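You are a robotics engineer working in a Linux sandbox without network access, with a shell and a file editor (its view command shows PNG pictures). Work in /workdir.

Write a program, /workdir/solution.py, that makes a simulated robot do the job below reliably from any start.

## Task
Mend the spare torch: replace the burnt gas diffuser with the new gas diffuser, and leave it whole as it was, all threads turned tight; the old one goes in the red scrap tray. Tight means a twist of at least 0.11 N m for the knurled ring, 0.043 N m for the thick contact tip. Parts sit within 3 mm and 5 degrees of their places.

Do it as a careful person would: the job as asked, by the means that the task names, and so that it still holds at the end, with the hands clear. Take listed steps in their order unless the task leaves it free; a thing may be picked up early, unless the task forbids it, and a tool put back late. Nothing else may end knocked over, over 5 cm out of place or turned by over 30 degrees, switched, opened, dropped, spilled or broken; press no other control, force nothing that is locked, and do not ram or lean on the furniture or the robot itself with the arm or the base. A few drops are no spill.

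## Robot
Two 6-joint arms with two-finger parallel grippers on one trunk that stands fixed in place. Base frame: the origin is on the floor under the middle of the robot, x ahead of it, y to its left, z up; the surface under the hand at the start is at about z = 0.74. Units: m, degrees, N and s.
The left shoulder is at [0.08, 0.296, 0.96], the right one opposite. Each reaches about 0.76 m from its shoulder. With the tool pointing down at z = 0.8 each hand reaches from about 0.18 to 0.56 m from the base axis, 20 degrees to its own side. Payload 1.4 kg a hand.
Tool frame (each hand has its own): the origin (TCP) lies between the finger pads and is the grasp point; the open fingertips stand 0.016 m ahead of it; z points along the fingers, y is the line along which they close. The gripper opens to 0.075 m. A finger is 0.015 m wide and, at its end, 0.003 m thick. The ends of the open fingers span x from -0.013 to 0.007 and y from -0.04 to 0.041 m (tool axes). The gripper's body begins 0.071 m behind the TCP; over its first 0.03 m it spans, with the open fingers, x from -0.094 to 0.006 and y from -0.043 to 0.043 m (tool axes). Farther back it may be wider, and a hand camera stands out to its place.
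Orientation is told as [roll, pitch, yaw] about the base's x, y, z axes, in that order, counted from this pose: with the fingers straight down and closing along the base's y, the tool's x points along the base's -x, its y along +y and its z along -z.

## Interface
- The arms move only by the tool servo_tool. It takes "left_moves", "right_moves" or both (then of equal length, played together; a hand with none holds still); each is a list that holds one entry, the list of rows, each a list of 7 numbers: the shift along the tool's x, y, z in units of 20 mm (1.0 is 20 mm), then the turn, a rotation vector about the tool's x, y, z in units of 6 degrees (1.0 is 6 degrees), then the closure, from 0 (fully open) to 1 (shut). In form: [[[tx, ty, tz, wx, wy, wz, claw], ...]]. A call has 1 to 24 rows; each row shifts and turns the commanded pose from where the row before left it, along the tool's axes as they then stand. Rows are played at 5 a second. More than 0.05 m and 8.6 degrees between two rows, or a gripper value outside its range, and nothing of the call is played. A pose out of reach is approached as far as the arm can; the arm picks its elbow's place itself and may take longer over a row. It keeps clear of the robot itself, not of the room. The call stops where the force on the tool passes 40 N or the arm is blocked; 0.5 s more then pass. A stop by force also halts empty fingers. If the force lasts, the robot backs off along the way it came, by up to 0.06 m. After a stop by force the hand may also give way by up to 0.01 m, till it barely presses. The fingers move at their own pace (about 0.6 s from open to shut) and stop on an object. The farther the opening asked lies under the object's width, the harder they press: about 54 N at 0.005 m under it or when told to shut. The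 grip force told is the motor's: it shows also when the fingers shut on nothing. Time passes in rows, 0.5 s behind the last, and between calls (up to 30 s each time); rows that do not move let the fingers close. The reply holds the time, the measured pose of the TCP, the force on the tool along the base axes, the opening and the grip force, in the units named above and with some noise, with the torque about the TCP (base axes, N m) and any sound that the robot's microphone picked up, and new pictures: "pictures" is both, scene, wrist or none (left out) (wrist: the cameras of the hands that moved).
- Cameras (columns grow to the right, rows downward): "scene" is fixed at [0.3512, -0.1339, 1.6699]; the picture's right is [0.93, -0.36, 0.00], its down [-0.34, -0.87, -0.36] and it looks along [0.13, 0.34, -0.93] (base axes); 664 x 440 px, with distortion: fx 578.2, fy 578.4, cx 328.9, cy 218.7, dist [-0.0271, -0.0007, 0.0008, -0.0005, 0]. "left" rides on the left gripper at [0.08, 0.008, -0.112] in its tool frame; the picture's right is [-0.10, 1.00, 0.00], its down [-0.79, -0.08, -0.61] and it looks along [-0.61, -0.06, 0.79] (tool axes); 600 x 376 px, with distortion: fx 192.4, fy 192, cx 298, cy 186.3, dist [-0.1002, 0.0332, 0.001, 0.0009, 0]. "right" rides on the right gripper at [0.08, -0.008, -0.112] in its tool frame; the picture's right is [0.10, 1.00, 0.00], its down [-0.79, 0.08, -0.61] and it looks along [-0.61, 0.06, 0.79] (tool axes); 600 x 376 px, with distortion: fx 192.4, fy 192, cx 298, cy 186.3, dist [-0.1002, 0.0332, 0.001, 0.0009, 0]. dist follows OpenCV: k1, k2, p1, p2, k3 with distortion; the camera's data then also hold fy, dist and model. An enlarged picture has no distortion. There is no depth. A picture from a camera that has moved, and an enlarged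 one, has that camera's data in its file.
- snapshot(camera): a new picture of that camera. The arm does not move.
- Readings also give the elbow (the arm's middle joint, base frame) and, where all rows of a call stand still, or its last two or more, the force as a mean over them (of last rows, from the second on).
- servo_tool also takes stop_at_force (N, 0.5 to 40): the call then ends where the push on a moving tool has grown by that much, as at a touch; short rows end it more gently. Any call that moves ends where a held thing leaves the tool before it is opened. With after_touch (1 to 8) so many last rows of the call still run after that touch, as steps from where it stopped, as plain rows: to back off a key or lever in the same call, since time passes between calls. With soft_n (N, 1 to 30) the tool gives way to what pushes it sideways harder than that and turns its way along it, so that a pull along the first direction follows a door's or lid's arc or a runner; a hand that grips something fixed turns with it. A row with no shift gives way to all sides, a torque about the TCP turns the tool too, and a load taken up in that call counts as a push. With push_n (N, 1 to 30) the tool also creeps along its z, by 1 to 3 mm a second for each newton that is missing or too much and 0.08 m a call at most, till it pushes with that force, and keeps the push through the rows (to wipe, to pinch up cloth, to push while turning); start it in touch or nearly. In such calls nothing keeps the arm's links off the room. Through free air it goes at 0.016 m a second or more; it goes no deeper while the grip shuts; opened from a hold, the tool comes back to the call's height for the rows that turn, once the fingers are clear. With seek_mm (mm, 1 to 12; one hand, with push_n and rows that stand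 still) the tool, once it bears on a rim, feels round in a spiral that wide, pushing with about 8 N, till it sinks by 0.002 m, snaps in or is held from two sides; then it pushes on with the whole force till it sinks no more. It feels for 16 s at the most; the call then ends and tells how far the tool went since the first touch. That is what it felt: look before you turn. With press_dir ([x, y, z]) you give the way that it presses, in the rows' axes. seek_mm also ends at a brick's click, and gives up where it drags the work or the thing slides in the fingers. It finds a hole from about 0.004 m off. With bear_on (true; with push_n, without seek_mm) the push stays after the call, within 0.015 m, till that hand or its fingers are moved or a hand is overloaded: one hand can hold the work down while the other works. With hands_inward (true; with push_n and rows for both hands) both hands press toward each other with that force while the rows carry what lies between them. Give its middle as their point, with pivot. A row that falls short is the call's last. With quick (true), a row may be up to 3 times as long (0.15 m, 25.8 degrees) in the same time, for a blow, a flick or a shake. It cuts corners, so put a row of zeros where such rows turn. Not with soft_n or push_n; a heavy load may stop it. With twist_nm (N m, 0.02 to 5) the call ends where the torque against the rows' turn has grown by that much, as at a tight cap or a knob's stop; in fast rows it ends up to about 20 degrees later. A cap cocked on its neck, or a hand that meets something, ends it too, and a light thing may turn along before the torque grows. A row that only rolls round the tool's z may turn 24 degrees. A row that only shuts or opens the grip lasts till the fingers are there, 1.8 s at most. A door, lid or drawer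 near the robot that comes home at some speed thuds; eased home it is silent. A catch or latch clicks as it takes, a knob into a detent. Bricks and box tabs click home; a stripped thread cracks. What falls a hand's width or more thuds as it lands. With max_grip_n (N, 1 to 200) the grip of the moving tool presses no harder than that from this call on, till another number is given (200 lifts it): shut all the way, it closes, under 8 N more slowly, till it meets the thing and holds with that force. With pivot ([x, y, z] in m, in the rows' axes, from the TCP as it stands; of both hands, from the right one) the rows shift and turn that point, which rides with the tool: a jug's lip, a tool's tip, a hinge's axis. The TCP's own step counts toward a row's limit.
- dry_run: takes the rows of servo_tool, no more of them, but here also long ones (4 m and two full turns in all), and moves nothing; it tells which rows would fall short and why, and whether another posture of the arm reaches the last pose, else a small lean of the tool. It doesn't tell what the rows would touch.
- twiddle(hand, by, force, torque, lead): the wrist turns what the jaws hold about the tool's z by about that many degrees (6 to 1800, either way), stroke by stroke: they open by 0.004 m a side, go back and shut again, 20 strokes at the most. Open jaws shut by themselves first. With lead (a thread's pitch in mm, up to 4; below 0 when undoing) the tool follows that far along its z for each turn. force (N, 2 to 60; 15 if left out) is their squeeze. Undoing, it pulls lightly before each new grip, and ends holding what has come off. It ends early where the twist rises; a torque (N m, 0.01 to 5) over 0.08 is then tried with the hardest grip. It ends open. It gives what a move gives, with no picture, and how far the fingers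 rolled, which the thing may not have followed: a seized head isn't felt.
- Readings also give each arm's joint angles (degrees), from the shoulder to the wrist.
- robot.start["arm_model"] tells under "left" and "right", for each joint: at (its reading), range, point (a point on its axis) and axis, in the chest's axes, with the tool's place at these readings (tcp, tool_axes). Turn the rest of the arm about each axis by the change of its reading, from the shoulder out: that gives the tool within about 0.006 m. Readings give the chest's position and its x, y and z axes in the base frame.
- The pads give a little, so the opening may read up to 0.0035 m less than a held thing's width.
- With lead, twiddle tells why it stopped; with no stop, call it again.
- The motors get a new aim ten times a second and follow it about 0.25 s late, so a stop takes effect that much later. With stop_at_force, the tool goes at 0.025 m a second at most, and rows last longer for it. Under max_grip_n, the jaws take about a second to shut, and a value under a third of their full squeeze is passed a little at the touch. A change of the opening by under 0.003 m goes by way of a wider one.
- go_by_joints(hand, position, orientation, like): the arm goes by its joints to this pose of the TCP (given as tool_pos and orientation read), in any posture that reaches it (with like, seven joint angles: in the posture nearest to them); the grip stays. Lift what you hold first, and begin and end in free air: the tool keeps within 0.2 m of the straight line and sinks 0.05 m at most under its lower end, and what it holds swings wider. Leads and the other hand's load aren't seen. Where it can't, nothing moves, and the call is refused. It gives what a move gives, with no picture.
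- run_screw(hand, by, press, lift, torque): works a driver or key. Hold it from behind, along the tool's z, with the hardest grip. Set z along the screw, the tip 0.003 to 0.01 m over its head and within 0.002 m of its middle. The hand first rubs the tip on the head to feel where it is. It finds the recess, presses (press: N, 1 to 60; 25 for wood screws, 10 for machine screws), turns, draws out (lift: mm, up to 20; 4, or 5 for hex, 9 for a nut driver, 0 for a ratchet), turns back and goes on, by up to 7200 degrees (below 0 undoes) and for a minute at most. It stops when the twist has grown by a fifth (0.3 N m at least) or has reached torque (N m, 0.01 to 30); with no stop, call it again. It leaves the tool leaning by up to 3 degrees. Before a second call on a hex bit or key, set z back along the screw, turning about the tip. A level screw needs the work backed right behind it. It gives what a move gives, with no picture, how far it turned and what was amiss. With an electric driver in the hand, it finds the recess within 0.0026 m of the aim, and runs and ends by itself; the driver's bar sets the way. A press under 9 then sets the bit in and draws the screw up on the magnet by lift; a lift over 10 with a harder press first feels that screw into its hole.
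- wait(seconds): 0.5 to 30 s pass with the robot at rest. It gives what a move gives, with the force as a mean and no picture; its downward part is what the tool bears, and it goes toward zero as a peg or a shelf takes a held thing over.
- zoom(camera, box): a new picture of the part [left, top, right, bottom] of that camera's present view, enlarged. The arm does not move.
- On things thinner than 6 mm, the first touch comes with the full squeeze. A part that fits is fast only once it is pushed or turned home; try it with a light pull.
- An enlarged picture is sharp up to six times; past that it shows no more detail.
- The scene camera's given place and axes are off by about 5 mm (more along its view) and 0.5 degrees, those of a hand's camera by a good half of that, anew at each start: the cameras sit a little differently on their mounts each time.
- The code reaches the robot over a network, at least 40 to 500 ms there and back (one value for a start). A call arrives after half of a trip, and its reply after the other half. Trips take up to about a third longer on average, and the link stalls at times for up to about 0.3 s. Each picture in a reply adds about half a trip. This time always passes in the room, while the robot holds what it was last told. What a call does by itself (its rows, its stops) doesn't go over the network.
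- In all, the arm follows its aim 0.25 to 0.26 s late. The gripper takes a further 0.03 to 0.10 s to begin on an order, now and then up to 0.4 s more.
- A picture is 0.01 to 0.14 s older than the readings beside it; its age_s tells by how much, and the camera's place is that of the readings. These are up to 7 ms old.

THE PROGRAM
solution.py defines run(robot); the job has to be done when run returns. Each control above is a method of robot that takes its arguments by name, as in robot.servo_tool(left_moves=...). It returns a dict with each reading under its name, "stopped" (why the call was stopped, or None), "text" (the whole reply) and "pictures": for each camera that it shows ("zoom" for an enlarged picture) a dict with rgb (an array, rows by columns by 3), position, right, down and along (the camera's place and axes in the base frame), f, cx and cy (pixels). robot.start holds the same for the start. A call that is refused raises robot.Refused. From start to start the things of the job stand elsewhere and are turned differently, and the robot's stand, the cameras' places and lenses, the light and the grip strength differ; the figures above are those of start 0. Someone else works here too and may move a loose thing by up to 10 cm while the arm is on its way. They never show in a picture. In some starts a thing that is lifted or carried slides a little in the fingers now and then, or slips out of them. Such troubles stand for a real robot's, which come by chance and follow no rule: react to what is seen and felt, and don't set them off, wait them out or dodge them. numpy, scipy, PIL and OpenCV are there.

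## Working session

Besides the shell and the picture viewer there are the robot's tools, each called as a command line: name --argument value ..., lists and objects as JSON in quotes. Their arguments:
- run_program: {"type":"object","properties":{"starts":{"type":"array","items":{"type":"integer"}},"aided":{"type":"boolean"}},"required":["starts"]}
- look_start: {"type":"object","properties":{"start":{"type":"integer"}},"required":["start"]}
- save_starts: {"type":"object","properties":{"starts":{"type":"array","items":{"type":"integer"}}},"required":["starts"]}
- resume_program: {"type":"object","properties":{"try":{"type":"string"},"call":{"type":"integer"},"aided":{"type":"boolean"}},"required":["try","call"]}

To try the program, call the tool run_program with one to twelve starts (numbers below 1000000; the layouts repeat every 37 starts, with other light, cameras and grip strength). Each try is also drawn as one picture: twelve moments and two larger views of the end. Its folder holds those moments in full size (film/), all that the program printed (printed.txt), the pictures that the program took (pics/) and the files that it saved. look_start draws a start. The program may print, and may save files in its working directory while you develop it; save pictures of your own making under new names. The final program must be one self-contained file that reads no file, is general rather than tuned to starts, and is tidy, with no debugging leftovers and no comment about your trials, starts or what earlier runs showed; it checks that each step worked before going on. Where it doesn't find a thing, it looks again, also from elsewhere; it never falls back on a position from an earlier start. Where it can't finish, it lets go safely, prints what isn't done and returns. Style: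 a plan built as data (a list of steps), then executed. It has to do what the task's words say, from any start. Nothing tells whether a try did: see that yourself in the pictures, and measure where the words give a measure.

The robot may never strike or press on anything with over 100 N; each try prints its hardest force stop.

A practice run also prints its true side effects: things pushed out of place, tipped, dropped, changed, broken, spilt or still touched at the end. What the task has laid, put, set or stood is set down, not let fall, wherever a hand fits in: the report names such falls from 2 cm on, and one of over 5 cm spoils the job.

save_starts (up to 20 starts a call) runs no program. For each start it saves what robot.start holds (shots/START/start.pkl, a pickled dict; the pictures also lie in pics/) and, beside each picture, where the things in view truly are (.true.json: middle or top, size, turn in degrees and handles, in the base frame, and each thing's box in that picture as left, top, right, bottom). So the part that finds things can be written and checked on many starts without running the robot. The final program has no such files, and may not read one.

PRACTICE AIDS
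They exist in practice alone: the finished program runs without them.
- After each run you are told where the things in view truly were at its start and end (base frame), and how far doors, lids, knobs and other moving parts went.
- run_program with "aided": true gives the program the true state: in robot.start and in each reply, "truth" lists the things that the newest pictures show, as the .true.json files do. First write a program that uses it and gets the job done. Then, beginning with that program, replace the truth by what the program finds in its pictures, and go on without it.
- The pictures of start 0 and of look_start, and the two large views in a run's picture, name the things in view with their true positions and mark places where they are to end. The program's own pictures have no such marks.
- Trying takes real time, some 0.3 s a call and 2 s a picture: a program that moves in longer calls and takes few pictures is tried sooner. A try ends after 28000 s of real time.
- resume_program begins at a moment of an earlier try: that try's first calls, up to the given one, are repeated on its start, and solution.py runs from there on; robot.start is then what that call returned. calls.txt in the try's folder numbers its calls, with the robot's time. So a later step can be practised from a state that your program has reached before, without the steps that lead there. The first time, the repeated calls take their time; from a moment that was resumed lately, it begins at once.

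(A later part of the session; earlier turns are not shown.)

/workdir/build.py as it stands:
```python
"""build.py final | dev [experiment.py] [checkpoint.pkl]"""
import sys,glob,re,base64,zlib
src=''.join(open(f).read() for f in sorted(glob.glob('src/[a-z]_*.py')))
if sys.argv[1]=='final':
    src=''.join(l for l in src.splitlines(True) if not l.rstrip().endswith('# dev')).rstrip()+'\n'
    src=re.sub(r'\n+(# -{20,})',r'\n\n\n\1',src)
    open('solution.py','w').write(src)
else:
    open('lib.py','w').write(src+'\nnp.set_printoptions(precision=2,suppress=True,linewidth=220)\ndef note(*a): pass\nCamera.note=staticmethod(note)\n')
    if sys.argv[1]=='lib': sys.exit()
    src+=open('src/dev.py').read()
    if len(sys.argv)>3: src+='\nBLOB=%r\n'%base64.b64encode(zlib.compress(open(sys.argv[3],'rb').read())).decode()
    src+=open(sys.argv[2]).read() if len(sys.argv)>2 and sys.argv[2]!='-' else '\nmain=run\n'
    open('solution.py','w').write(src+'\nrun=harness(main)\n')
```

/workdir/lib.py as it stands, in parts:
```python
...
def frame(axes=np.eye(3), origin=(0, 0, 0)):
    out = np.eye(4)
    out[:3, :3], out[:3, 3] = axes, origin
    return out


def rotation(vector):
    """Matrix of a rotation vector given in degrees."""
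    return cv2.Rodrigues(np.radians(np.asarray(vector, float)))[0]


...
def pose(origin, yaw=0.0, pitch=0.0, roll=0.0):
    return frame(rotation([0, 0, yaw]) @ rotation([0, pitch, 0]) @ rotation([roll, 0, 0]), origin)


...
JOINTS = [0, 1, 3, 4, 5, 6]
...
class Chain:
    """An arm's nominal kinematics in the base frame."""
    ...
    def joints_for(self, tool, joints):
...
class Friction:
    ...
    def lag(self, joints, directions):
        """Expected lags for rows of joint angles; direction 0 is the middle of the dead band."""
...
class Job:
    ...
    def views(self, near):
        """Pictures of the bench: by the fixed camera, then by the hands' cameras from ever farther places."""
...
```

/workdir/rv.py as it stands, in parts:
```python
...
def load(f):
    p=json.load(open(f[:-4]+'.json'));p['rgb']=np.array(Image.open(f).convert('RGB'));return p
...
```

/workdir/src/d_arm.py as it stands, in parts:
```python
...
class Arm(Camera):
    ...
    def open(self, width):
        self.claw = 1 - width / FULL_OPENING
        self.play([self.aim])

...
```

```bash
cd /workdir && cat > tmp/tilt.py <<'E'
import sys,glob,re,numpy as np
for d in sorted(sum((glob.glob('runs/%s_*'%a) for a in sys.argv[1:]),[])):
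    T=[];err=''
    try: L=open(d+'/dbg.txt').read().split('\n')
    except: continue
    for l in L:
        if ' spun ' in l:
            v=np.array(re.findall(r'\[([^\]]*)\]',l)[0].split(),float);T.append(np.hypot(v[4],v[5]))
        if ' errors ' in l and not err: err=' '.join(l.split()[4:16])
    if T: print(d[5:],len(T),np.percentile(T,[50,90,100]).round(1),err)
E
python3 tmp/tilt.py 019 020 021 022 025 026; sed -n '/STEP 9 /,/STEP 10 /p' runs/026_start76/dbg.txt | grep -v "locate" | cut -c1-170 | sed -n '1,30p'
```

```text
019_start1 165 [0.5 0.9 2.5] [0.06 -0.07 0.24 0.32 0.4 1.86 0. 1.45 0.12 3.81 10. 0.
019_start10 158 [0.4 1.1 2.5] [0.18 0.05 0.53 2.64 1.94 1.88 0. 1.56 0.25 4.13 10.06 0.
019_start11 157 [0.4 1.4 3.1] [-0.25 0.13 -0.04 0.48 -1.59 0.74 0. 1.59 0.06 4.25 9.99 -0.
019_start12 26 [0.4 0.6 1. ] [-0.11 -0.35 -0.07 -3.05 -1.71 -1.32 0. 1.37 -0.01 3.89 10.09 0.
019_start2 156 [1.3 2.4 6. ] [-0.26 -0.09 -0.11 -0.44 -1.6 -0.57 0. 1.45 -0.03 3.93 10.09 -0.
019_start3 158 [0.6 0.9 1.9] [0.03 0.1 0.33 1.42 0.83 0.68 0. 1.51 0.12 3.98 9.99 0.
019_start4 160 [0.2 0.7 2.9] [-0.57 -0.07 0.5 2.22 -2.15 6.55 0. 1.33 0.44 3.99 9.96 -0.
019_start40 26 [0.4 0.7 0.9] [-0.06 0.02 0.38 1.48 0.7 0.49 0. 1.56 0.32 4.1 9.99 0.
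019_start5 159 [0.9 1.5 2.6] [0.18 0.1 -0.23 -0.79 1.81 0.69 0. 1.47 -0.23 3.8 10.01 -0.
019_start7 160 [0.7 1.6 3.6] [-0.19 -0.09 0.12 -0. -1.33 -0.54 0. 1.39 0.01 3.67 10.04 0.
019_start8 159 [0.5 0.8 2.5] [0.41 0.15 0.23 1.8 2.54 -4.91 0. 1.11 -0.02 4.53 9.96 0.
019_start9 26 [0.4 0.7 1. ] [0.27 -0.25 -0.24 -2.4 2.4 -0.14 0. 1.22 -0.15 4.05 9.86 -0.
020_start0 159 [0.5 1.2 1.9] [-0.35 -0.12 0.43 1.32 -0.73 1.79 0. 1.45 0.19 3.86 9.99 0.
020_start12 160 [0.6 1.5 2.3] [-0.09 -0.29 -0.09 -3.07 -1.62 -1.26 0. 1.39 -0.08 3.82 10.07 -0.
020_start13 159 [0.4 0.8 2.1] [0.34 0.06 -0.2 -1.38 1.09 -4.66 0. 0.79 -0.46 3.55 10.01 -0.
020_start14 158 [0.2 0.5 2.1] [-0.23 -0.12 0.32 1.45 -1.88 0.14 0. 1.34 0.2 4.02 10.02 0.
020_start15 157 [0.9 1.2 2.6] [0.17 -0.37 -0.06 -2.5 0.31 -2.2 0. 1.21 0.05 4.12 9.82 -0.
020_start16 161 [0.5 0.7 1.5] [0.41 0.05 0.91 3.14 2.02 -3.64 0. 1.55 0.66 3.52 10.1 0.
020_start17 164 [0.7 1.6 2.2] [-0.05 -0.01 0.05 0.58 0.43 1.54 0. 1.59 0.01 4.15 10. 0.
020_start18 161 [0.3 0.6 1.8] [-0.43 0.15 0.86 2.95 -1.52 -0.4 0. 1.57 0.22 2.9 10.01 0.
020_start19 160 [0.5 0.9 2.2] [-0.35 -0.03 -0.06 -0.43 -1.55 -0.81 0. 1.59 0.1 4.18 10.02 -0.
020_start40 159 [0.4 1.3 1.9] [-0.04 0.01 0.41 1.34 0.65 0.53 0. 1.57 0.28 3.92 9.99 0.
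020_start6 161 [0.4 1.  1.5] [0.46 0.08 0.46 2.06 2.62 -5.62 0. 1.35 0.18 4.19 10.02 0.
020_start9 160 [1.2 1.6 1.9] [0.3 -0.35 -0.17 -2.42 2.53 -0.1 0. 1.18 -0.11 4.08 9.88 -0.
022_start38 15 [0.6 0.9 1. ] [0.08 -0.09 0.28 0.42 0.38 1.88 0. 1.37 0.09 3.74 10.01 0.
022_start39 13 [3.  3.2 3.3] [-0.3 -0.11 0.01 -0.42 -1.81 -0.65 0. 1.67 0.03 3.68 10.07 -0.
022_start41 15 [0.5 0.6 0.7] [-0.63 0.04 0.39 2.14 -2.16 6.48 0. 1.47 0.36 4.08 9.97 -0.
025_start18 26 [0.4 0.6 0.9] [-0.42 0.1 0.79 2.87 -1.73 -0.29 0. 1.67 0.41 3.34 10.02 0.
025_start37 160 [0.4 1.6 2. ] [-0.21 -0.16 0.45 1.3 -0.61 1.98 0. 1.49 0.17 3.95 10.01 0.
025_start38 160 [0.7 1.2 1.8] [0.15 0.04 0.23 0.49 0.68 1.93 0. 1.17 -0.22 3.29 10.01 0.
025_start39 155 [2.5 3.6 5.3] [-0.32 -0.01 -0. -0.55 -1.75 -0.69 0. 1.55 -0.06 3.47 10.08 -0.
025_start41 161 [0.4 1.3 2.1] [-0.62 0.01 0.42 2.05 -2.14 6.51 0. 1.43 0.35 4.03 9.98 0.
025_start42 165 [0.5 1.3 1.7] [0.31 -0.3 0.23 -0.64 1.92 0.77 0. 1.05 -0.03 3.6 10.01 -0.
025_start43 161 [0.7 1.2 1.9] [0.3 0. 0.62 2.2 2.55 -5.63 0. 1.33 0.1 3.57 10.01 0.
025_start44 163 [0.8 2.2 4.2] [-0.34 -0.07 0.02 0.15 -1.36 -0.35 0. 1.49 0.04 3.81 10.07 0.
025_start45 160 [0.7 1.4 2.3] [0.26 0.12 0.38 1.67 2.25 -4.76 0. 1.4 0.05 3.7 9.99 0.
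025_start46 158 [0.8 1.2 2.3] [-0.01 -0.3 -0.22 -2.38 2.52 -0.19 0. 1.27 -0.15 3.85 9.92 -0.
025_start47 160 [0.4 1.1 1.7] [0.17 0.15 0.41 2.73 1.91 1.95 0. 1.61 0.13 3.88 10.09 0.
025_start48 161 [ 0.5  0.9 21.6] [-0.19 -0.18 0.3 0.64 -1.67 0.84 0. 1.36 0.17 3.78 10.1 -0.
026_start40 160 [0.3 1.9 2.2] [-0.02 0.09 0.34 1.39 0.72 0.54 0. 1.59 0.22 3.97 9.99 0.
026_start49 158 [0.9 1.2 1.9] [-0.1 -0.45 0.01 -2.96 -1.6 -1.22 0. 1.27 0.03 3.82 10.11 0.
026_start50 158 [0.4 1.1 2.4] [0.17 -0.11 0.06 -1.22 1.46 -4.64 0. 0.71 -0.54 2.74 10.06 0.
026_start51 159 [0.6 1.2 2.1] [-0.23 0.05 0.23 1.24 -1.94 0.14 0. 1.48 0.11 4.09 9.99 -0.
026_start52 156 [0.5 1.3 1.8] [0.07 -0.39 -0.1 -2.48 0.33 -2.43 0. 1.15 -0.04 3.92 9.86 -0.
026_start53 160 [0.6 1.  1.5] [0.38 0.04 1. 3.4 2.28 -3.64 0. 1.51 0.39 3.36 10.16 0.
026_start54 159 [0.2 1.3 3.2] [0.47 -0.11 0.23 0.46 0.36 1.3 0. 1.42 0.24 4.52 9.98 0.
026_start55 161 [0.6 0.9 1.9] [-0.33 -0.12 0.89 3.07 -1.47 -0.19 0. 1.33 0.53 3.9 10.01 0.
026_start56 158 [0.6 1.2 2. ] [-0.32 -0. -0.07 -0.34 -1.56 -0.79 0. 1.67 0.13 4.25 10.02 -0.
026_start74 163 [0.4 1.  1.5] [-0.27 -0.1 0.46 1.39 -0.8 1.88 0. 1.5 0.12 3.76 10. -0.
026_start75 160 [0.5 0.9 2.4] [0.15 0.04 0.17 0.41 0.45 1.8 0. 1.35 -0.03 3.84 10.01 0.
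026_start76 160 [ 2.8  4.9 48.2] [-0.16 -0.03 -0.05 -0.44 -1.76 -0.69 0. 1.47 -0.11 3.37 10.08 -0.
#476 p137 894s STEP 9 tighten the knurled ring
#479 p137 901s spun 100 1.07 [0.7 1.1 82. 69.1 0. -1.1] foot [0.78 1.03 77.49] [0.2 -0.6 -0.2] -0.05 35.4 0.1
#481 p138 904s settle [-1.4 0.33 -0.05 0.09 0.33 0.05] [0. 0. 0. 0.5 -0.17 0. ] [-0.05 -0.01 0.07 -0.23 0.04 0.05]
#482 p139 904s approached 1.15 [-0.54 0.97 77.72] [0.3 1. 82. 69.3 0.2 -1. ] foot [0.35 0.95 77.46] [-0.1 0.1 -0.2] 0.02 35.4 0
#484 p139 907s spun 75 -1.65 [0.1 0.5 83.8 45.2 -0.1 -1.1] foot [0.15 0.48 79.29] [-0.3 -0.6 -1.8] 0.03 16.8 38
#485 p139 908s spun 50 -1.65 [0.4 0.7 83.7 20.3 -0.4 -1.1] foot [0.47 0.62 79.21] [-0.7 0.4 -2.3] 0.06 16.8 38
#486 p139 910s spun 25 -1.52 [0.4 0.2 83.9 -4.8 -0.9 -1. ] foot [0.43 0.1 79.4 ] [0.4 -0.2 -2.9] 0.04 16.8 38
#487 p139 911s spun 0 -1.7 [0.4 -0.1 83.4 -29.7 -1.2 -0.7] foot [0.43 -0.2 78.91] [0. 0.1 -0.7] 0.06 16.8 38
#488 p139 912s spun -25 -1.65 [0.5 0.2 83.7 -54.7 -1.4 -0.1] foot [0.54 0.1 79.22] [-0.9 1. -0.5] 0.07 16.8 38.2
#489 p139 914s spun -50 -1.05 [0.2 -0.2 83.5 -80.3 -1.1 0.6] foot [0.26 -0.25 78.96] [0. 0.4 0.5] 0.06 16.8 37.6
#490 p139 915s spun -75 -1.4 [-1. -0.3 83.2 -105. -0.7 0.7] foot [-0.99 -0.41 78.67] [-2.9 1.9 -3.5] 0.08 16.8 37.6
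#491 p139 917s spun -100 -1.53 [-1.4 -1.3 83.4 -130.1 -0.4 1. ] foot [-1.37 -1.38 78.94] [2.2 -1.2 -1.9] 0.04 16.8 37.6
#494 p139 923s spun 100 0.747 [-0.5 1.4 83.7 69.7 -0. -0.8] foot [-0.42 1.38 79.25] [-1.2 0.1 -0.8] -0.05 35.9 0.1
#496 p140 926s settle [-0.19 -0.25 -1.62 -0.2 -0.06 -0.11] [0. 0. 0.47 -0.45 -0.16 0. ] [-0.07 -0.11 -0.51 -0.21 -0.09 0. ]
#497 p140 928s settle [-1.83 0.79 -2.45 0.28 0.41 -0.12] [0. 0.37 0. 0.55 0. 0. ] [0.01 -0.25 -0.8 0.13 0.09 0.01]
#498 p140 931s settle [-1.86 0.68 -4.13 0.21 0.43 -0.12] [0. 0.66 0. 0.42 -0.14 0. ] [0. -0.03 -1.11 0.39 0.25 -0.02]
#499 p140 933s settle [-1.71 0.4 -3.54 0.01 0.23 -0.11] [0.1 0.59 0. 0.35 0. 0. ] [-0.12 -0.01 -1.13 0.36 -0.01 0.05]
#500 p140 936s settle [-1.8 0.37 -3.37 -0.04 0.12 -0.12] [0.12 0.58 0. 0.39 0. 0. ] [-0.2 -0.68 -0.05 -0.63 -0.03 -0.01]
#501 p140 938s settle [-2.49 0.46 -3.93 0.1 0.33 -0.13] [0.19 0. 1.33 0. 0. 0.66] [-0.12 0.02 -1.06 -0.06 0. -0.02]
#503 p141 942s settle [-2.21 0.45 -3.24 0.01 0.24 -0.36] [0.13 0. 1.07 -0.26 0. -0.74] [0.15 -0.01 -1.16 0.64 0.07 0.09]
#504 p141 944s settle [-0.76 1.01 -3.4 -0.16 0.02 -0.05] [-0.13 0.6 0. 0. 0. -0.55] [-0.04 0.42 -1.11 0.35 0.04 0.02]
#505 p141 947s settle [-1.24 0.42 -0.8 -0.28 -0.18 0.06] [0. 0.14 0. 0.42 -0.15 0. ] [0.08 -0.52 -0.05 -0.69 -0.11 -0.06]
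#506 p141 949s settle [-1.73 1.54 -2.92 0.08 0.13 0.1 ] [0. 0.55 0. 0.71 0.29 0. ] [0.02 -1.1 0.41 -0.93 0.04 0.04]
#507 p141 951s settle [-2.05 1.23 -4.5 0.01 0.42 0.09] [0. 0. 1.65 0. 0. 1.39] [-0.06 -0.11 0.3 -0.13 0.02 -0.19]
#508 p142 951s approached 1.4 [-0.71 0.88 77.17] [-1.6 1.8 81.5 70.3 -0.3 -0.1] foot [-1.55 1.79 77.03] [3.5 -1.5 0.5] -0.02 35.9 0.1
#510 p142 955s spun 75 -1.57 [-0.3 0.7 81.3 45. -0.1 -0.3] foot [-0.32 0.74 76.76] [-3. 0. -3.5] 0.06 15.9 42.6
#511 p142 956s spun 50 -1.71 [0. 0.6 81.5 20.2 -0.2 -0.4] foot [0.03 0.6 76.96] [-0.9 0.4 -4.3] 0.07 15.9 43.2
#512 p142 958s spun 25 -1.55 [0. 0.2 81.6 -4.9 -0.4 -0.4] foot [0.04 0.18 77.06] [2.6 -0.8 -0.2] 0.07 15.9 43
#513 p142 959s spun 0 -1.47 [-0.1 0.1 81. -30. -0.5 -0.4] foot [-0.04 0.02 76.48] [0. 1.4 -2.7] 0.06 15.9 42.8
#514 p142 960s spun -25 -1.58 [0. 0.2 81.1 -54.8 -0.5 -0.2] foot [0.05 0.17 76.64] [-0.5 0.7 -0.7] 0.09 15.9 42.6
```

```bash
cd /workdir && awk '{n=substr($1,2)+0} n>=560 && n<=588' runs/026_start76/dbg.txt | grep -v "locate" | cut -c1-150; echo; grep " spun " runs/025_start48/dbg.txt | python3 -c "
import sys,re,numpy as np
L=sys.stdin.read().split('\n')[:-1]
T=[np.hypot(*np.array(re.findall(r'\[([^\]]*)\]',l)[0].split(),float)[4:6]) for l in L]
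k=int(np.argmax(T))
for l in L[k-7:k+2]: print(l[:150])"
python3 - <<'E'
import pickle
log=pickle.load(open('runs/026_start76/log.pkl','rb'))
for k in (484,496,497,498,499,500,501,575,585,590,595): print(k,log[k][2]['left_joint angles'],log[k][2]['left_contact_force'])
E
```

```text
#560 p148 1046s spun 25 -1.59 [-0.6 0.3 80.7 -5. 0.4 0.4] foot [-0.62 0.34 76.23] [-7.5 3.7 -4.4] 0.07 16.1 41
#561 p148 1047s spun 0 -1.44 [-0.8 0.3 80.8 -30.1 0.6 0.3] foot [-0.88 0.36 76.25] [-2.8 1.3 -4.2] 0.03 16.1 41
#562 p148 1048s spun -25 -1.41 [-0.9 0.5 80.6 -55.2 0.9 0.1] foot [-0.91 0.54 76.1 ] [0. 0.3 -0.4] 0.04 15.9 41.2
#563 p148 1050s spun -50 -1.58 [-0.8 0.6 80.5 -80. 1.1 -0.2] foot [-0.84 0.65 76.01] [-2.2 1.8 -0.8] 0.03 15.9 41
#564 p148 1051s spun -75 -1.7 [-0.4 0.6 80.3 -104.8 0.8 -0.7] foot [-0.4 0.69 75.83] [-2.9 2.6 -1.6] 0.05 15.9 40
#565 p148 1052s spun -100 -1.87 [-0.8 0.1 80.2 -129.8 0.2 -1.1] foot [-0.89 0.15 75.73] [-2.2 2.9 -3.4] 0.08 15.8 40.3
#568 p148 1059s spun 100 0.923 [9.9 -4.3 88.5 69.3 0. -1.8] foot [10.01 -4.38 83.98] [1.4 -0.7 0.7] -0.04 36.1 0.2
#570 p149 1063s settle [-6.6 3.01 -6.95 0.2 0.72 -0.01] [0.1 -1.45 4.84 -0.85 0. 0.31] [0.08 0.51 -1.64 0.84 0.02 0.35]
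#571 p149 1066s settle [-0.91 0.91 -2.16 -0.63 -0.78 -0.17] [-0.07 -1.49 3.57 -2.05 0. 0. ] [0.16 0.29 -1.26 0.46 0.03 0.02]
#572 p149 1068s settle [-0.92 1.34 -2.22 -0.46 -0.42 -0.14] [-0.17 0.36 0. 0. 0. -1.16] [-0.1 -0.33 -1.21 0.15 -0.06 -0.27]
#573 p149 1071s settle [-2.81 1.16 -5.68 -0.12 0.08 0.21] [0.1 0. 1.79 0. 0. 1.97] [-0.14 0.21 -0.3 0.07 -0.01 -0.19]
#574 p150 1071s approached 1.15 [-0.93 0.19 75.5 ] [-0.1 0.9 79.8 70.3 -0.2 0.4] foot [-0.08 0.92 75.28] [1. -0.4 0.3] -0.08 35.8 0.1
#576 p150 1075s spun 90 -1.53 [-0.1 0.3 79.8 59.9 -0.2 0.4] foot [-0.11 0.36 75.34] [-4.2 1.1 -0.9] 0.04 16.8 38.3
#577 p150 1076s spun 80 -1.36 [-0.1 -0.1 79.7 49.8 -0.1 0.5] foot [-0.08 -0.05 75.24] [0.5 -0.1 -1. ] 0.01 16.8 38.3
#578 p150 1077s spun 70 -1.77 [-0.2 -0.6 79.6 40.2 0.2 0.6] foot [-0.26 -0.58 75.07] [-4.7 2. -3.2] 0.05 16.8 38.9
#579 p150 1078s spun 60 -1.7 [0. -0.5 79.5 30.2 0.5 0.5] foot [-0.02 -0.51 74.97] [-4.2 1.6 -4.2] 0.05 16.8 38.2
#580 p150 1079s spun 50 -1.52 [0.3 0.2 79.7 20. 0.5 0.6] foot [0.26 0.28 75.17] [-3.9 2.5 -3.5] 0.05 16.8 38.9
#581 p150 1080s spun 40 -1.43 [0.5 0.1 79.4 10. 0.8 0.7] foot [0.4 0.14 74.91] [-4. 2.9 -3. ] 0.02 16.8 37.8
#582 p150 1082s spun 30 -1.43 [0.2 0. 79.4 -0.1 1.1 0.7] foot [0.1 0.07 74.86] [-0.8 0.7 -2.5] 0.04 16.8 38.6
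#583 p150 1083s spun 20 -1.49 [0.3 -0.5 79.7 -10.1 1.1 0.7] foot [0.23 -0.42 75.2 ] [-3.2 1.5 -2.1] 0.06 16.8 38.7
#584 p150 1084s spun 10 -1.49 [0.3 -0.5 79.8 -20.2 1.2 0.6] foot [0.19 -0.38 75.27] [-2.9 1.9 -3.2] 0.04 16.8 38.7
#585 p150 1085s spun 0 -1.46 [-0.6 -0.2 79. -30.1 1.8 0.3] foot [-0.74 -0.13 74.47] [-1.4 -0.3 -0.8] 0.07 16.6 38.7
#586 p150 1086s spun -10 -1.18 [-0.5 0.3 79.8 -40.3 3.4 8.2] foot [-0.33 1.01 75.3 ] [1.6 2.1 0.4] 0.05 17.4 40.6
#587 p150 1088s spun -20 -1.03 [0.5 -0.8 82.1 -49.8 8.9 22.1] foot [1.42 0.78 77.96] [-0.1 2. -0.1] 0.09 17.3 41.9
#588 p150 1089s spun -30 -1.47 [0.1 -0.1 82.1 -58.5 13.6 22.8] foot [1.04 1.67 78.08] [-0.8 0.9 -1.4] 0.08 17.1 40.9

#161 p47 264s spun 100 1.04 [0.5 2.3 81.4 74. 0.1 0.5] foot [0.43 2.3 76.86] [-2.4 -0.5 -1.5] -0.06 16.5 39.8
#164 p47 269s spun -100 -0.694 [1.4 0.7 82.1 -126.3 0.1 -0.2] foot [1.37 0.75 77.6 ] [0.5 0.2 0. ] 0.03 35.1 0
#167 p48 275s spun 100 1.03 [0.6 2.2 81.9 74. 0.2 0.6] foot [0.54 2.22 77.44] [-2. -0.6 0.1] -0.06 16.7 39.8
#170 p48 280s spun -100 -0.795 [1.7 0.9 82.4 -126.1 0.1 -0.2] foot [1.73 0.88 77.86] [-1. 0.7 -0.4] 0.01 35.7 0.2
#173 p49 286s spun 100 0.893 [0.6 2.6 82.7 74.2 0.1 0.7] foot [0.51 2.62 78.23] [-2.3 -0.2 -0.8] -0.05 15.7 36.1
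#177 p49 295s spun -100 -0.507 [-0.4 3.6 83. -126.2 -0. -1. ] foot [-0.47 3.66 78.48] [-1.2 0.9 -0.5] 0.01 35.5 0.1
#180 p50 300s spun 100 1.11 [0.2 1. 83.4 73.8 0.2 0.7] foot [0.18 1.02 78.86] [-0.6 -0.1 0. ] -0.05 16.7 39.1
#325 p103 519s spun -100 -1.18 [1.2 -0.2 80.4 -125.5 4.1 21.2] foot [2.7 -0.47 76.96] [-0.7 3. 1.7] 0.01 18.6 39.9
#329 p103 528s spun 100 1.06 [0.9 0.6 80. 72.4 4.3 -21. ] foot [2.31 -0.22 75.83] [0.1 -0.2 -0.4] -0.04 35.4 0
484 [28.6, 62.5, 0.0, 38.2, 76.0, 100.6, 73.7] [-0.3, -0.6, -1.8]
496 [28.4, 62.6, 0.0, 37.9, 80.0, 101.0, 98.6] [1.2, -1.4, 0.3]
497 [28.4, 62.8, 0.0, 37.1, 80.8, 101.2, 98.6] [-2.3, 1.0, 0.9]
498 [28.4, 63.4, 0.0, 36.0, 81.6, 101.2, 98.6] [-2.7, 2.2, -1.0]
499 [28.6, 64.0, 0.0, 34.9, 82.3, 101.3, 98.6] [-4.3, 3.6, -1.2]
500 [28.5, 63.9, 0.0, 34.8, 82.1, 101.3, 98.6] [-2.8, 1.3, 0.1]
501 [28.6, 63.8, 0.0, 35.1, 82.0, 101.3, 99.3] [-0.2, 0.1, 0.0]
575 [28.7, 66.3, 0.0, 31.7, 84.9, 101.4, 99.5] [-3.2, 3.4, 0.1]
585 [30.3, 72.2, 0.0, 20.3, 80.0, 91.5, 0.3] [-1.4, -0.3, -0.8]
590 [41.8, 76.0, 0.0, 18.7, 83.8, 115.5, -41.6] [-1.7, 0.8, 1.2]
595 [44.9, 77.2, 0.0, 20.7, 88.8, 121.3, -74.8] [-2.8, -0.1, 2.4]
```

```bash
cd /workdir && python3 - <<'E'
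import pickle,numpy as np,collections,re
np.set_printoptions(precision=2,suppress=True,linewidth=200)
for run in ('026_start76','025_start39'):
    log=pickle.load(open('runs/%s/log.pkl'%run,'rb'));V=pickle.load(open('runs/%s/views.pkl'%run,'rb'))
    print(run,'jumps',[k for k,(n,a,r) in enumerate(log) if n=='go_by_joints'])
    c=collections.Counter(re.sub(r'[-\d.]+','N',l)[:150] for n,a,r in log[1:] for l in r['text'].split('\n') if not l.startswith(('left_','right_','chest','time_s','taken')) and 'times;' not in l);print(c.most_common(5))
    pk=[k for k,(n,a,r) in enumerate(log) if n=='zoom']
    for n,p,d in V[::3]:
        if d and d['side']=='left' and d['joints'][2]<50: print(pk[n-1],d['joints'][1:4],(d['aim']-d['joints'])[:5])
E
```

```text
026_start76 jumps [1, 2, 3, 4, 9, 10, 15, 18, 21, 41, 54, 148, 171, 229, 243, 262, 274, 275, 276, 277, 282, 285, 288, 306, 318, 319, 321, 322, 357, 369, 370, 371, 372, 387, 423, 439, 622, 636, 786, 803, 847, 848]
[("left joints allow a turn about the tool's z of: [N, N]", 552), ("right joints allow a turn about the tool's z of: [N, N]", 54), ('heard: pop', 1), ('heard: snap', 1)]
25 [50.62 49.01 62.94] [ 0.39 -1.57  0.32 -0.82  0.73]
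61 [57.39 42.92 78.06] [-0.11  1.59 -0.86  0.84 -0.18]
73 [59.95 40.63 79.27] [-0.   -0.28 -0.2   0.42  0.15]
90 [60.04 39.47 80.11] [ 0.49 -0.46  0.39  1.19 -0.99]
105 [60.15 38.49 81.81] [ 0.56 -0.74  1.18 -0.12 -0.89]
118 [59.29 40.83 79.95] [-0.    1.85 -0.23 -0.26  0.02]
138 [60.78 37.03 81.9 ] [ 0.46 -0.68  0.38  0.49 -0.79]
147 [55.78 42.71 78.96] [-0.02 -3.38  2.34 -2.24 -0.73]
175 [58.42 41.95 79.28] [ 0.47  1.6  -0.83  0.95 -0.98]
183 [60.55 43.   76.8 ] [-0.06 -0.69 -0.11 -0.2  -0.01]
199 [60.46 43.73 76.43] [ 0.65 -0.57 -0.67  1.44 -0.71]
213 [60.55 42.45 77.98] [ 0.66 -0.67 -0.51  1.27 -0.96]
227 [56.29 43.38 79.06] [ 0.61 -2.17  0.16  0.85 -0.03]
245 [60.12 38.3  69.92] [ 0.57 -2.08 -0.03 -0.65  0.11]
255 [60.02 48.92 59.31] [-0.08  1.57  0.03 -0.02 -1.19]
261 [60.38 35.71 72.96] [ 0.05  1.59 -0.71  0.7   0.1 ]
389 [57.52 41.17 68.68] [-0.6   1.6  -1.02  0.94  0.93]
399 [56.63 44.53 64.61] [-0.07  2.07 -0.69  1.75 -0.03]
414 [59.89 41.12 67.33] [-0.11  1.55 -0.31 -0.04 -0.13]
444 [61.5  36.13 71.38] [-0.03  1.5  -0.6   0.9   0.97]
454 [61.7  34.68 71.07] [ 0.07 -2.68  1.42 -1.53  0.14]
468 [62.69 34.7  71.8 ] [-0.09  0.45  1.44  0.43 -0.11]
482 [62.51 38.68 79.83] [-0.04 -0.64 -0.22  1.21 -1.1 ]
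508 [63.82 36.16 82.1 ] [ 0.07 -0.54  0.54 -0.27 -0.15]
540 [67.06 29.37 84.77] [-0.59 -0.85  1.66  0.2   0.94]
556 [65.59 32.8  83.65] [-0.02  1.11  1.   -1.05 -0.16]
601 [76.92 19.3  93.98] [ 0.46 -1.34  4.42 -7.63 -3.05]
638 [54.4  45.63 65.43] [ 0.64  1.85 -1.65  1.34  0.27]
646 [53.81 49.91 61.14] [ 0.01 -0.46  0.61 -0.19  0.12]
662 [55.46 48.43 74.06] [ 0.05 -0.38 -0.45 -1.63 -0.08]
684 [57.36 44.49 76.83] [ 0.07 -0.44  0.62  0.97 -0.08]
717 [58.55 42.71 77.93] [ 0.12 -0.59 -0.05  1.14 -0.03]
750 [58.63 42.13 78.62] [-0.62 -0.63  0.17  0.67  0.89]
784 [58.03 36.01 74.23] [ 0.07 -2.49 -0.46  0.78 -0.01]
806 [51.04 42.33 70.13] [ 0.78  1.32 -1.82  1.16 -0.9 ]
025_start39 jumps [1, 2, 3, 4, 9, 10, 15, 18, 21, 39, 53, 124, 147, 201, 215, 230, 243, 244, 245, 246, 251, 254, 257, 274, 285, 286, 288, 289, 310, 322, 323, 324, 325, 342, 361, 378, 515, 531, 659, 676, 713, 714]
[("left joints allow a turn about the tool's z of: [N, N]", 449), ("right joints allow a turn about the tool's z of: [N, N]", 40), ('heard: pop', 1), ('heard: snap', 1)]
25 [50.59 49.41 62.75] [ 0.56 -1.56  0.07 -0.93  0.82]
61 [57.92 42.34 79.16] [ 0.01  1.55 -0.77  1.01 -0.04]
73 [59.22 41.32 79.28] [ 0.52 -0.29  0.16  1.45 -0.98]
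91 [59.18 40.9  79.46] [ 0.55 -0.15  0.05  1.61 -0.9 ]
105 [59.2  40.86 79.29] [ 0.51 -0.22  0.09  1.74 -0.95]
121 [56.3  43.69 78.1 ] [ 0.12 -3.15  1.29 -1.33  1.21]
149 [57.6  42.7  79.19] [ 0.56  2.36 -2.23  1.85 -0.93]
155 [61.18 41.23 78.34] [-0.09  2.13 -1.59  1.78 -0.97]
165 [61.16 41.5  78.32] [-0.02  0.08  0.54 -1.29  0.1 ]
180 [61.85 39.99 79.13] [ 0.02  1.71  0.37 -0.19  0.11]
198 [57.07 42.89 78.71] [ 0.13 -2.7   0.14  0.23 -0.15]
217 [60.6  37.85 69.94] [ 0.64  2.44 -2.24  2.15 -0.87]
223 [61.06 46.85 60.94] [-0.05 -0.01  0.56 -1.16  0.85]
229 [60.01 35.83 72.09] [-0.1  -2.65 -0.61  1.07 -0.05]
345 [54.07 47.02 63.35] [-0.71  1.97 -1.7   1.77  0.73]
352 [56.3  49.11 60.99] [-0.06  1.51 -0.28  0.38 -0.05]
383 [61.47 36.72 71.07] [-0.01  1.97 -0.09 -0.7  -0.03]
396 [63.5 36.5 81.9] [-0.6  -0.3   0.21  0.78  1.  ]
420 [65.06 33.63 83.55] [0.01 0.85 0.66 0.18 0.06]
444 [65.09 33.53 83.67] [-0.11 -0.75  2.2   0.17  0.12]
472 [65.2  30.87 84.3 ] [-0.59 -0.62  1.59  0.67  1.17]
504 [66.32 30.41 84.53] [-0.64 -0.71  1.3   0.72  0.95]
536 [55.27 46.07 64.2 ] [-0.19 -2.71  0.96 -1.37 -0.2 ]
552 [55.09 48.84 74.02] [-0.57 -0.6  -0.34  0.81  1.06]
582 [57.33 44.63 76.27] [-0.62 -0.65 -0.3   1.61  0.89]
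613 [58.29 43.19 77.66] [-0.63 -0.67 -0.17  1.08  0.81]
644 [58.37 43.49 77.75] [-0.05 -0.62  0.29 -0.18 -0.06]
678 [51.65 41.16 70.57] [ 0.67  1.41 -1.94  1.29 -0.82]
683 [51.8  45.25 67.24] [ 0.    1.57 -0.74 -0.2   0.05]
```

```bash
cd /workdir && cat > tmp/elb.py <<'E'
import sys,glob,pickle,numpy as np
sys.path.insert(0,'.')
from lib import *
from scipy.spatial.transform import Rotation as Ro
def trace(d,side='left'):
    log=pickle.load(open(d+'/log.pkl','rb'));st=dict(log[0][2]);ch=Chain(st,side);at=None;out=[];prev=None;since=0
    for k,(n,a,r) in enumerate(log):
        if n=='go_by_joints' and a['hand']==side:
            ro,pi,ya=a['orientation'];at=pose(a['position'],ya,pi,ro)@np.diag([-1.,1,-1,1]);since=0
        elif n=='servo_tool' and side+'_moves' in a and at is not None:
            for row in a[side+'_moves'][0]: at=at@frame(rotation(np.array(row[3:6])*6),np.array(row[:3])*.02)
            since+=1
            if r['stopped']: at=None;continue
        else: continue
        q=np.array(r[side+'_joint angles'])[JOINTS];aim=ch.joints_for(at,q)
        if prev is not None: out.append((k,since,*q,*(q-prev),*(aim-q)))
        prev=q
    return np.array(out)
if __name__=='__main__':
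  for d in sys.argv[1:]:
    T=trace('runs/'+d);q,dq,lag=T[:,4],T[:,10],T[:,16];print(d)
    for lo in range(18,75,4):
        m=(q>=lo)&(q<lo+4);u=m&(dq>.4);w=m&(dq<-.4)
        if m.any(): print(' ',lo,'up',u.sum(),np.median(lag[u]).round(2) if u.any() else '', 'down',w.sum(),np.median(lag[w]).round(2) if w.any() else '')
E
python3 build.py lib; python3 tmp/elb.py 026_start76 025_start39 019_start2 026_start53
```

```text
026_start76
  18 up 5 2.63 down 8 4.23
  22 up 2 -2.24 down 3 1.0
  26 up 2 1.06 down 8 1.23
  30 up 5 1.68 down 18 0.99
  34 up 16 0.52 down 19 0.92
  38 up 13 0.31 down 23 0.36
  42 up 13 0.56 down 13 -1.14
  46 up 4 0.32 down 6 -0.46
  50 up 5 1.44 down 1 -0.86
  54 up 2 0.5 down 0 
  58 up 1 0.85 down 1 -1.65
  62 up 3 1.25 down 0 
  66 up 2 -0.13 down 2 -0.92
  70 up 0  down 1 -0.98
  74 up 0  down 4 -1.03
025_start39
  26 up 0  down 1 0.96
  30 up 1 1.78 down 18 1.17
  34 up 14 1.53 down 9 -0.19
  38 up 5 0.8 down 13 -0.33
  42 up 9 0.28 down 12 -0.69
  46 up 5 0.93 down 2 -0.8
  50 up 0  down 2 -1.29
  54 up 3 0.84 down 0 
  58 up 1 0.85 down 0 
  62 up 3 1.02 down 2 -1.2
  66 up 0  down 1 -1.2
  70 up 0  down 1 -1.04
  74 up 0  down 2 -1.22
019_start2
  34 up 15 0.37 down 31 0.07
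  38 up 13 0.5 down 10 -0.2
  42 up 1 1.41 down 8 -1.24
  46 up 5 0.53 down 4 0.0
  50 up 2 1.15 down 1 -0.67
  54 up 2 0.91 down 0 
  58 up 1 1.04 down 0 
  62 up 4 1.67 down 1 -1.09
  70 up 0  down 1 -0.66
  74 up 0  down 3 -0.41
026_start53
  34 up 1 -0.56 down 3 -0.61
  38 up 0  down 2 -1.19
  42 up 2 -0.6 down 4 -1.31
  46 up 0  down 1 0.94
  54 up 1 0.0 down 0 
  66 up 0  down 2 0.11
  70 up 1 0.71 down 0 
```

```bash
cd /workdir && cat > tmp/elb2.py <<'E'
import sys;sys.path.insert(0,'tmp')
from elb import *
for d in sys.argv[1:]:
    T=trace('runs/'+d);q,dq,lag=T[:,4],T[:,10],T[:,16];print(d)
    e=(lag+.2-.8*np.sign(dq))*np.radians(1)*266*np.sin(np.radians(q/2))
    m=(abs(dq)>.4)&(q<55)
    for lo in range(0,860,30):
        k=m&(T[:,0]>=lo)&(T[:,0]<lo+30)
        if k.any(): print(' ',lo,'since %3d'%np.median(T[k,1]),'q %2.0f'%np.median(q[k]),k.sum(),'mm',np.median(e[k]).round(1))
E
python3 tmp/elb2.py 026_start76 025_start39 | paste - - - | cut -c1-150
```

```text
026_start76	  0 since   1 q 49 2 mm 1.8	  30 since  10 q 41 4 mm 0.6
  60 since  13 q 40 10 mm 1.8	  90 since  41 q 40 6 mm 1.2	  120 since  59 q 39 7 mm 2.9
  150 since   2 q 42 3 mm 0.0	  180 since  15 q 42 6 mm -0.1	  210 since  42 q 43 1 mm -0.8
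  240 since   3 q 43 4 mm 0.4	  360 since   1 q 41 1 mm 0.1	  390 since  14 q 42 13 mm 1.6
  420 since   2 q 37 4 mm 1.1	  450 since  19 q 36 14 mm 1.0	  480 since  47 q 36 7 mm 2.6
  510 since  76 q 31 8 mm 2.6	  540 since  95 q 31 18 mm 2.3	  570 since 123 q 24 26 mm 2.4
  600 since 142 q 34 8 mm 1.4	  630 since   5 q 50 7 mm -0.1	  660 since  32 q 45 5 mm 0.0
  690 since  66 q 43 1 mm -0.2	  720 since  82 q 43 2 mm -0.2	  750 since 101 q 43 2 mm 0.5
  780 since  65 q 40 4 mm 0.7	  810 since   4 q 55 1 mm 1.0	  840 since  27 q 47 2 mm -0.0
025_start39	  0 since   1 q 49 1 mm 2.1	  30 since   6 q 41 6 mm -0.3
  60 since   6 q 42 2 mm 0.7	  90 since  41 q 41 2 mm -0.5	  120 since  53 q 44 3 mm -0.6
  150 since   5 q 41 7 mm 1.1	  180 since  32 q 41 4 mm 0.8	  210 since   3 q 38 5 mm 0.6
  330 since   2 q 49 3 mm -0.1	  360 since   4 q 37 4 mm 0.5	  390 since  30 q 34 5 mm 2.1
  420 since  50 q 33 13 mm 2.4	  450 since  74 q 34 10 mm 2.8	  480 since 108 q 34 6 mm 2.4
  510 since  58 q 40 4 mm 1.2	  540 since  10 q 46 5 mm 0.6	  570 since  44 q 44 4 mm 2.2
  630 since 110 q 39 3 mm 0.6	  660 since   1 q 43 2 mm -0.6	  690 since  20 q 47 2 mm -1.5
```

```bash
cd /workdir && awk '{n=substr($1,2)+0} n>=318 && n<=336' runs/025_start48/dbg.txt | grep -v "locate" | cut -c1-150; python3 - <<'E'
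import sys;sys.path.insert(0,'tmp')
from elb import *
T=trace('runs/025_start48')
for r in T[(T[:,0]>=322)&(T[:,0]<=329)]: print(int(r[0]),r[2:8],r[14:])
T=trace('runs/026_start76')
for r in T[(T[:,0]>=575)&(T[:,0]<=588)]: print(int(r[0]),r[2:8],r[14:])
E
```

```text
#318 p101 507s settle [2.61 -1.82 1.71 -0.17 -0.77 0.02] [0. -0.12 -0.41 0. -0.07 0. ] [-0.11 -0.26 0.06 -0.05 -0.14 0. ]
#319 p102 507s approached 1.15 [-0.03 -0.81 95. ] [-0.8 -0.6 100.3 -26.4 -21.1 -0.7] foot [0.06 -1.03 96.74] [0.1 -0. 1.1] 0.04 16.7 40.8
#320 p102 510s heaved -12.7 -9.81 [-1.4 -0.1 90.5 -26.4 -20.1 -0.5] foot [-0.61 -0.53 86.91] [-1.1 1.2 1.2] -0.02 16.7 40.7
#322 p103 512s slid [-0.99 0.45 80. ] [0.1 0.6 84.8 -26.4 -21.4 -0.1] foot [1.04 0.17 81.23] [1.7 -0.6 0.5] -0.02 16.7 40.1
#323 p103 514s slid [-0.99 0.45 75.69] [0.1 1.2 82.6 -26.3 -21.5 -0.3] foot [1.02 0.82 79.06] [-0.1 -0.1 1.5] -0.01 16.7 40.3
#324 p103 516s slid [-0.99 0.45 70.16] [-0.5 0.1 81.5 -26.5 -21.5 -0.3] foot [0.38 -0.36 77.96] [-3. 2.1 10.7] 0.02 16.7 40
#325 p103 519s spun -100 -1.18 [1.2 -0.2 80.4 -125.5 4.1 21.2] foot [2.7 -0.47 76.96] [-0.7 3. 1.7] 0.01 18.6 39.9
#326 p103 521s heaved 8 0.161 [1.4 -0.4 80.5 -125.6 4.2 21.2] foot [2.92 -0.67 77.12] [4.3 -2.2 -5.1] 0 18.6 39.9
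#326 p103 521s CHECKPOINT s9 call 327
#326 p103 521s STEP 9 tighten the knurled ring
#329 p103 528s spun 100 1.06 [0.9 0.6 80. 72.4 4.3 -21. ] foot [2.31 -0.22 75.83] [0.1 -0.2 -0.4] -0.04 35.4 0
#332 p104 537s settle [-2.06 0.41 1.42 8.54 15.72 0.16] [0.07 10.54 -24.7 32.5 0. -1.66] [-0.03 -0.18 0.32 -0. -0.18 -0.06]
#333 p104 540s settle [7.08 -3.12 -9.91 2.07 1.66 0.63] [0.59 6.04 -6.86 3.42 1.4 2. ] [-0.27 -1.06 -0.49 2.81 -0.39 -0.41]
#334 p104 543s settle [4.21 -2.49 -6.25 0.12 -0.55 0.2 ] [0.31 2.6 -2.39 0. 0.43 1.27] [0.07 0.22 0.54 0.05 0.23 0.49]
#335 p104 544s settle [1.59 -0.99 2.85 -0.6 -0.76 -0.2 ] [0. 0. -0.91 0. 0. -1.32] [0.03 0.03 -0.19 -0.08 0.05 -0.06]
#336 p105 544s approached 1.15 [-0.99 0.45 77.72] [-0.2 0. 82.3 73.1 -0.3 0.6] foot [-0.26 0.06 77.84] [-0.2 0. -0.3] 0.03 35 0
322 [ 28.   23.6 109.8  14.4  91.9   0.5] [ 0.46 -0.39  1.06 -1.76  1.09  0.18]
323 [ 27.7  23.8 110.3  13.7  91.6   0.5] [ 0.12  1.43  0.97 -1.91  0.21  0.18]
324 [ 28.   23.9 110.4  13.5  91.6   0.5] [ 0.47  1.96  1.38 -2.79  0.22  0.18]
325 [ 30.4  24.1 110.2  24.7  83.1 -97.3] [ 0.66  1.66 -0.12  1.65 -0.78 -1.12]
326 [ 30.2  23.9 110.2  24.6  83.3 -97.3] [-0.01 -2.72 -0.29 -0.29 -0.06  0.12]
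327 [ 30.2  24.  110.2  24.6  83.3 -97.3] [ 0.03 -0.21 -0.3  -0.32  0.01  0.03]
328 [ 30.2  24.  110.2  24.6  83.3 -97.3] [ 0.03 -0.21 -0.3  -0.32  0.01  0.03]
329 [ 25.3  24.  110.2  25.2  99.9  98.2] [-0.36 -0.22 -0.25  1.58  0.97  1.  ]
575 [ 28.7  66.3  31.7  84.9 101.4  99.5] [ 0.49 -0.99  2.43 -0.88 -0.11  0.7 ]
576 [ 28.5  66.3  31.6  82.8 101.5  88.7] [-0.   -0.57  0.31 -1.67 -0.28 -1.49]
577 [ 28.6  66.6  31.1  81.4 101.1  78.4] [-0.05 -0.88  0.73 -1.74 -1.1  -1.27]
578 [ 28.7  67.   30.3  80.3 100.5  68.8] [-0.07 -0.98  0.98 -1.8  -0.98 -1.7 ]
579 [28.7 67.5 29.4 79.2 99.6 58.8] [ 0.04 -1.04  1.08 -1.65 -0.85 -1.65]
580 [29.  68.  28.5 78.4 98.7 48.7] [ 0.53 -1.06  1.1  -1.63 -0.97 -1.46]
581 [29.2 68.9 26.6 78.3 97.5 38.8] [ 0.5  -1.5   2.08 -2.1  -1.   -1.32]
582 [29.5 70.  24.5 78.7 96.1 29.1] [ 0.4  -1.61  2.32 -2.3  -1.02 -1.35]
583 [29.8 70.4 23.7 78.4 94.8 19.5] [ 0.31 -0.92  1.   -1.42 -1.29 -1.44]
584 [30.  70.6 23.3 78.3 93.2  9.8] [ 0.33 -0.75  0.61  0.07 -1.33 -1.42]
585 [30.3 72.2 20.3 80.  91.5  0.3] [ 0.27 -2.16  3.22 -1.53 -1.29 -1.43]
586 [33.5 74.  16.9 82.1 98.7 -8.1] [ 1.2  -2.34  6.13 -4.33  1.11 -1.15]
587 [ 38.9  74.2  19.4  80.7 112.5 -15.7] [ 1.02 -0.7   3.63 -2.76  1.2  -0.97]
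588 [ 39.9  74.9  18.9  81.7 113.4 -24.2] [ 0.75 -1.28  4.13 -0.71  0.52 -1.42]
```

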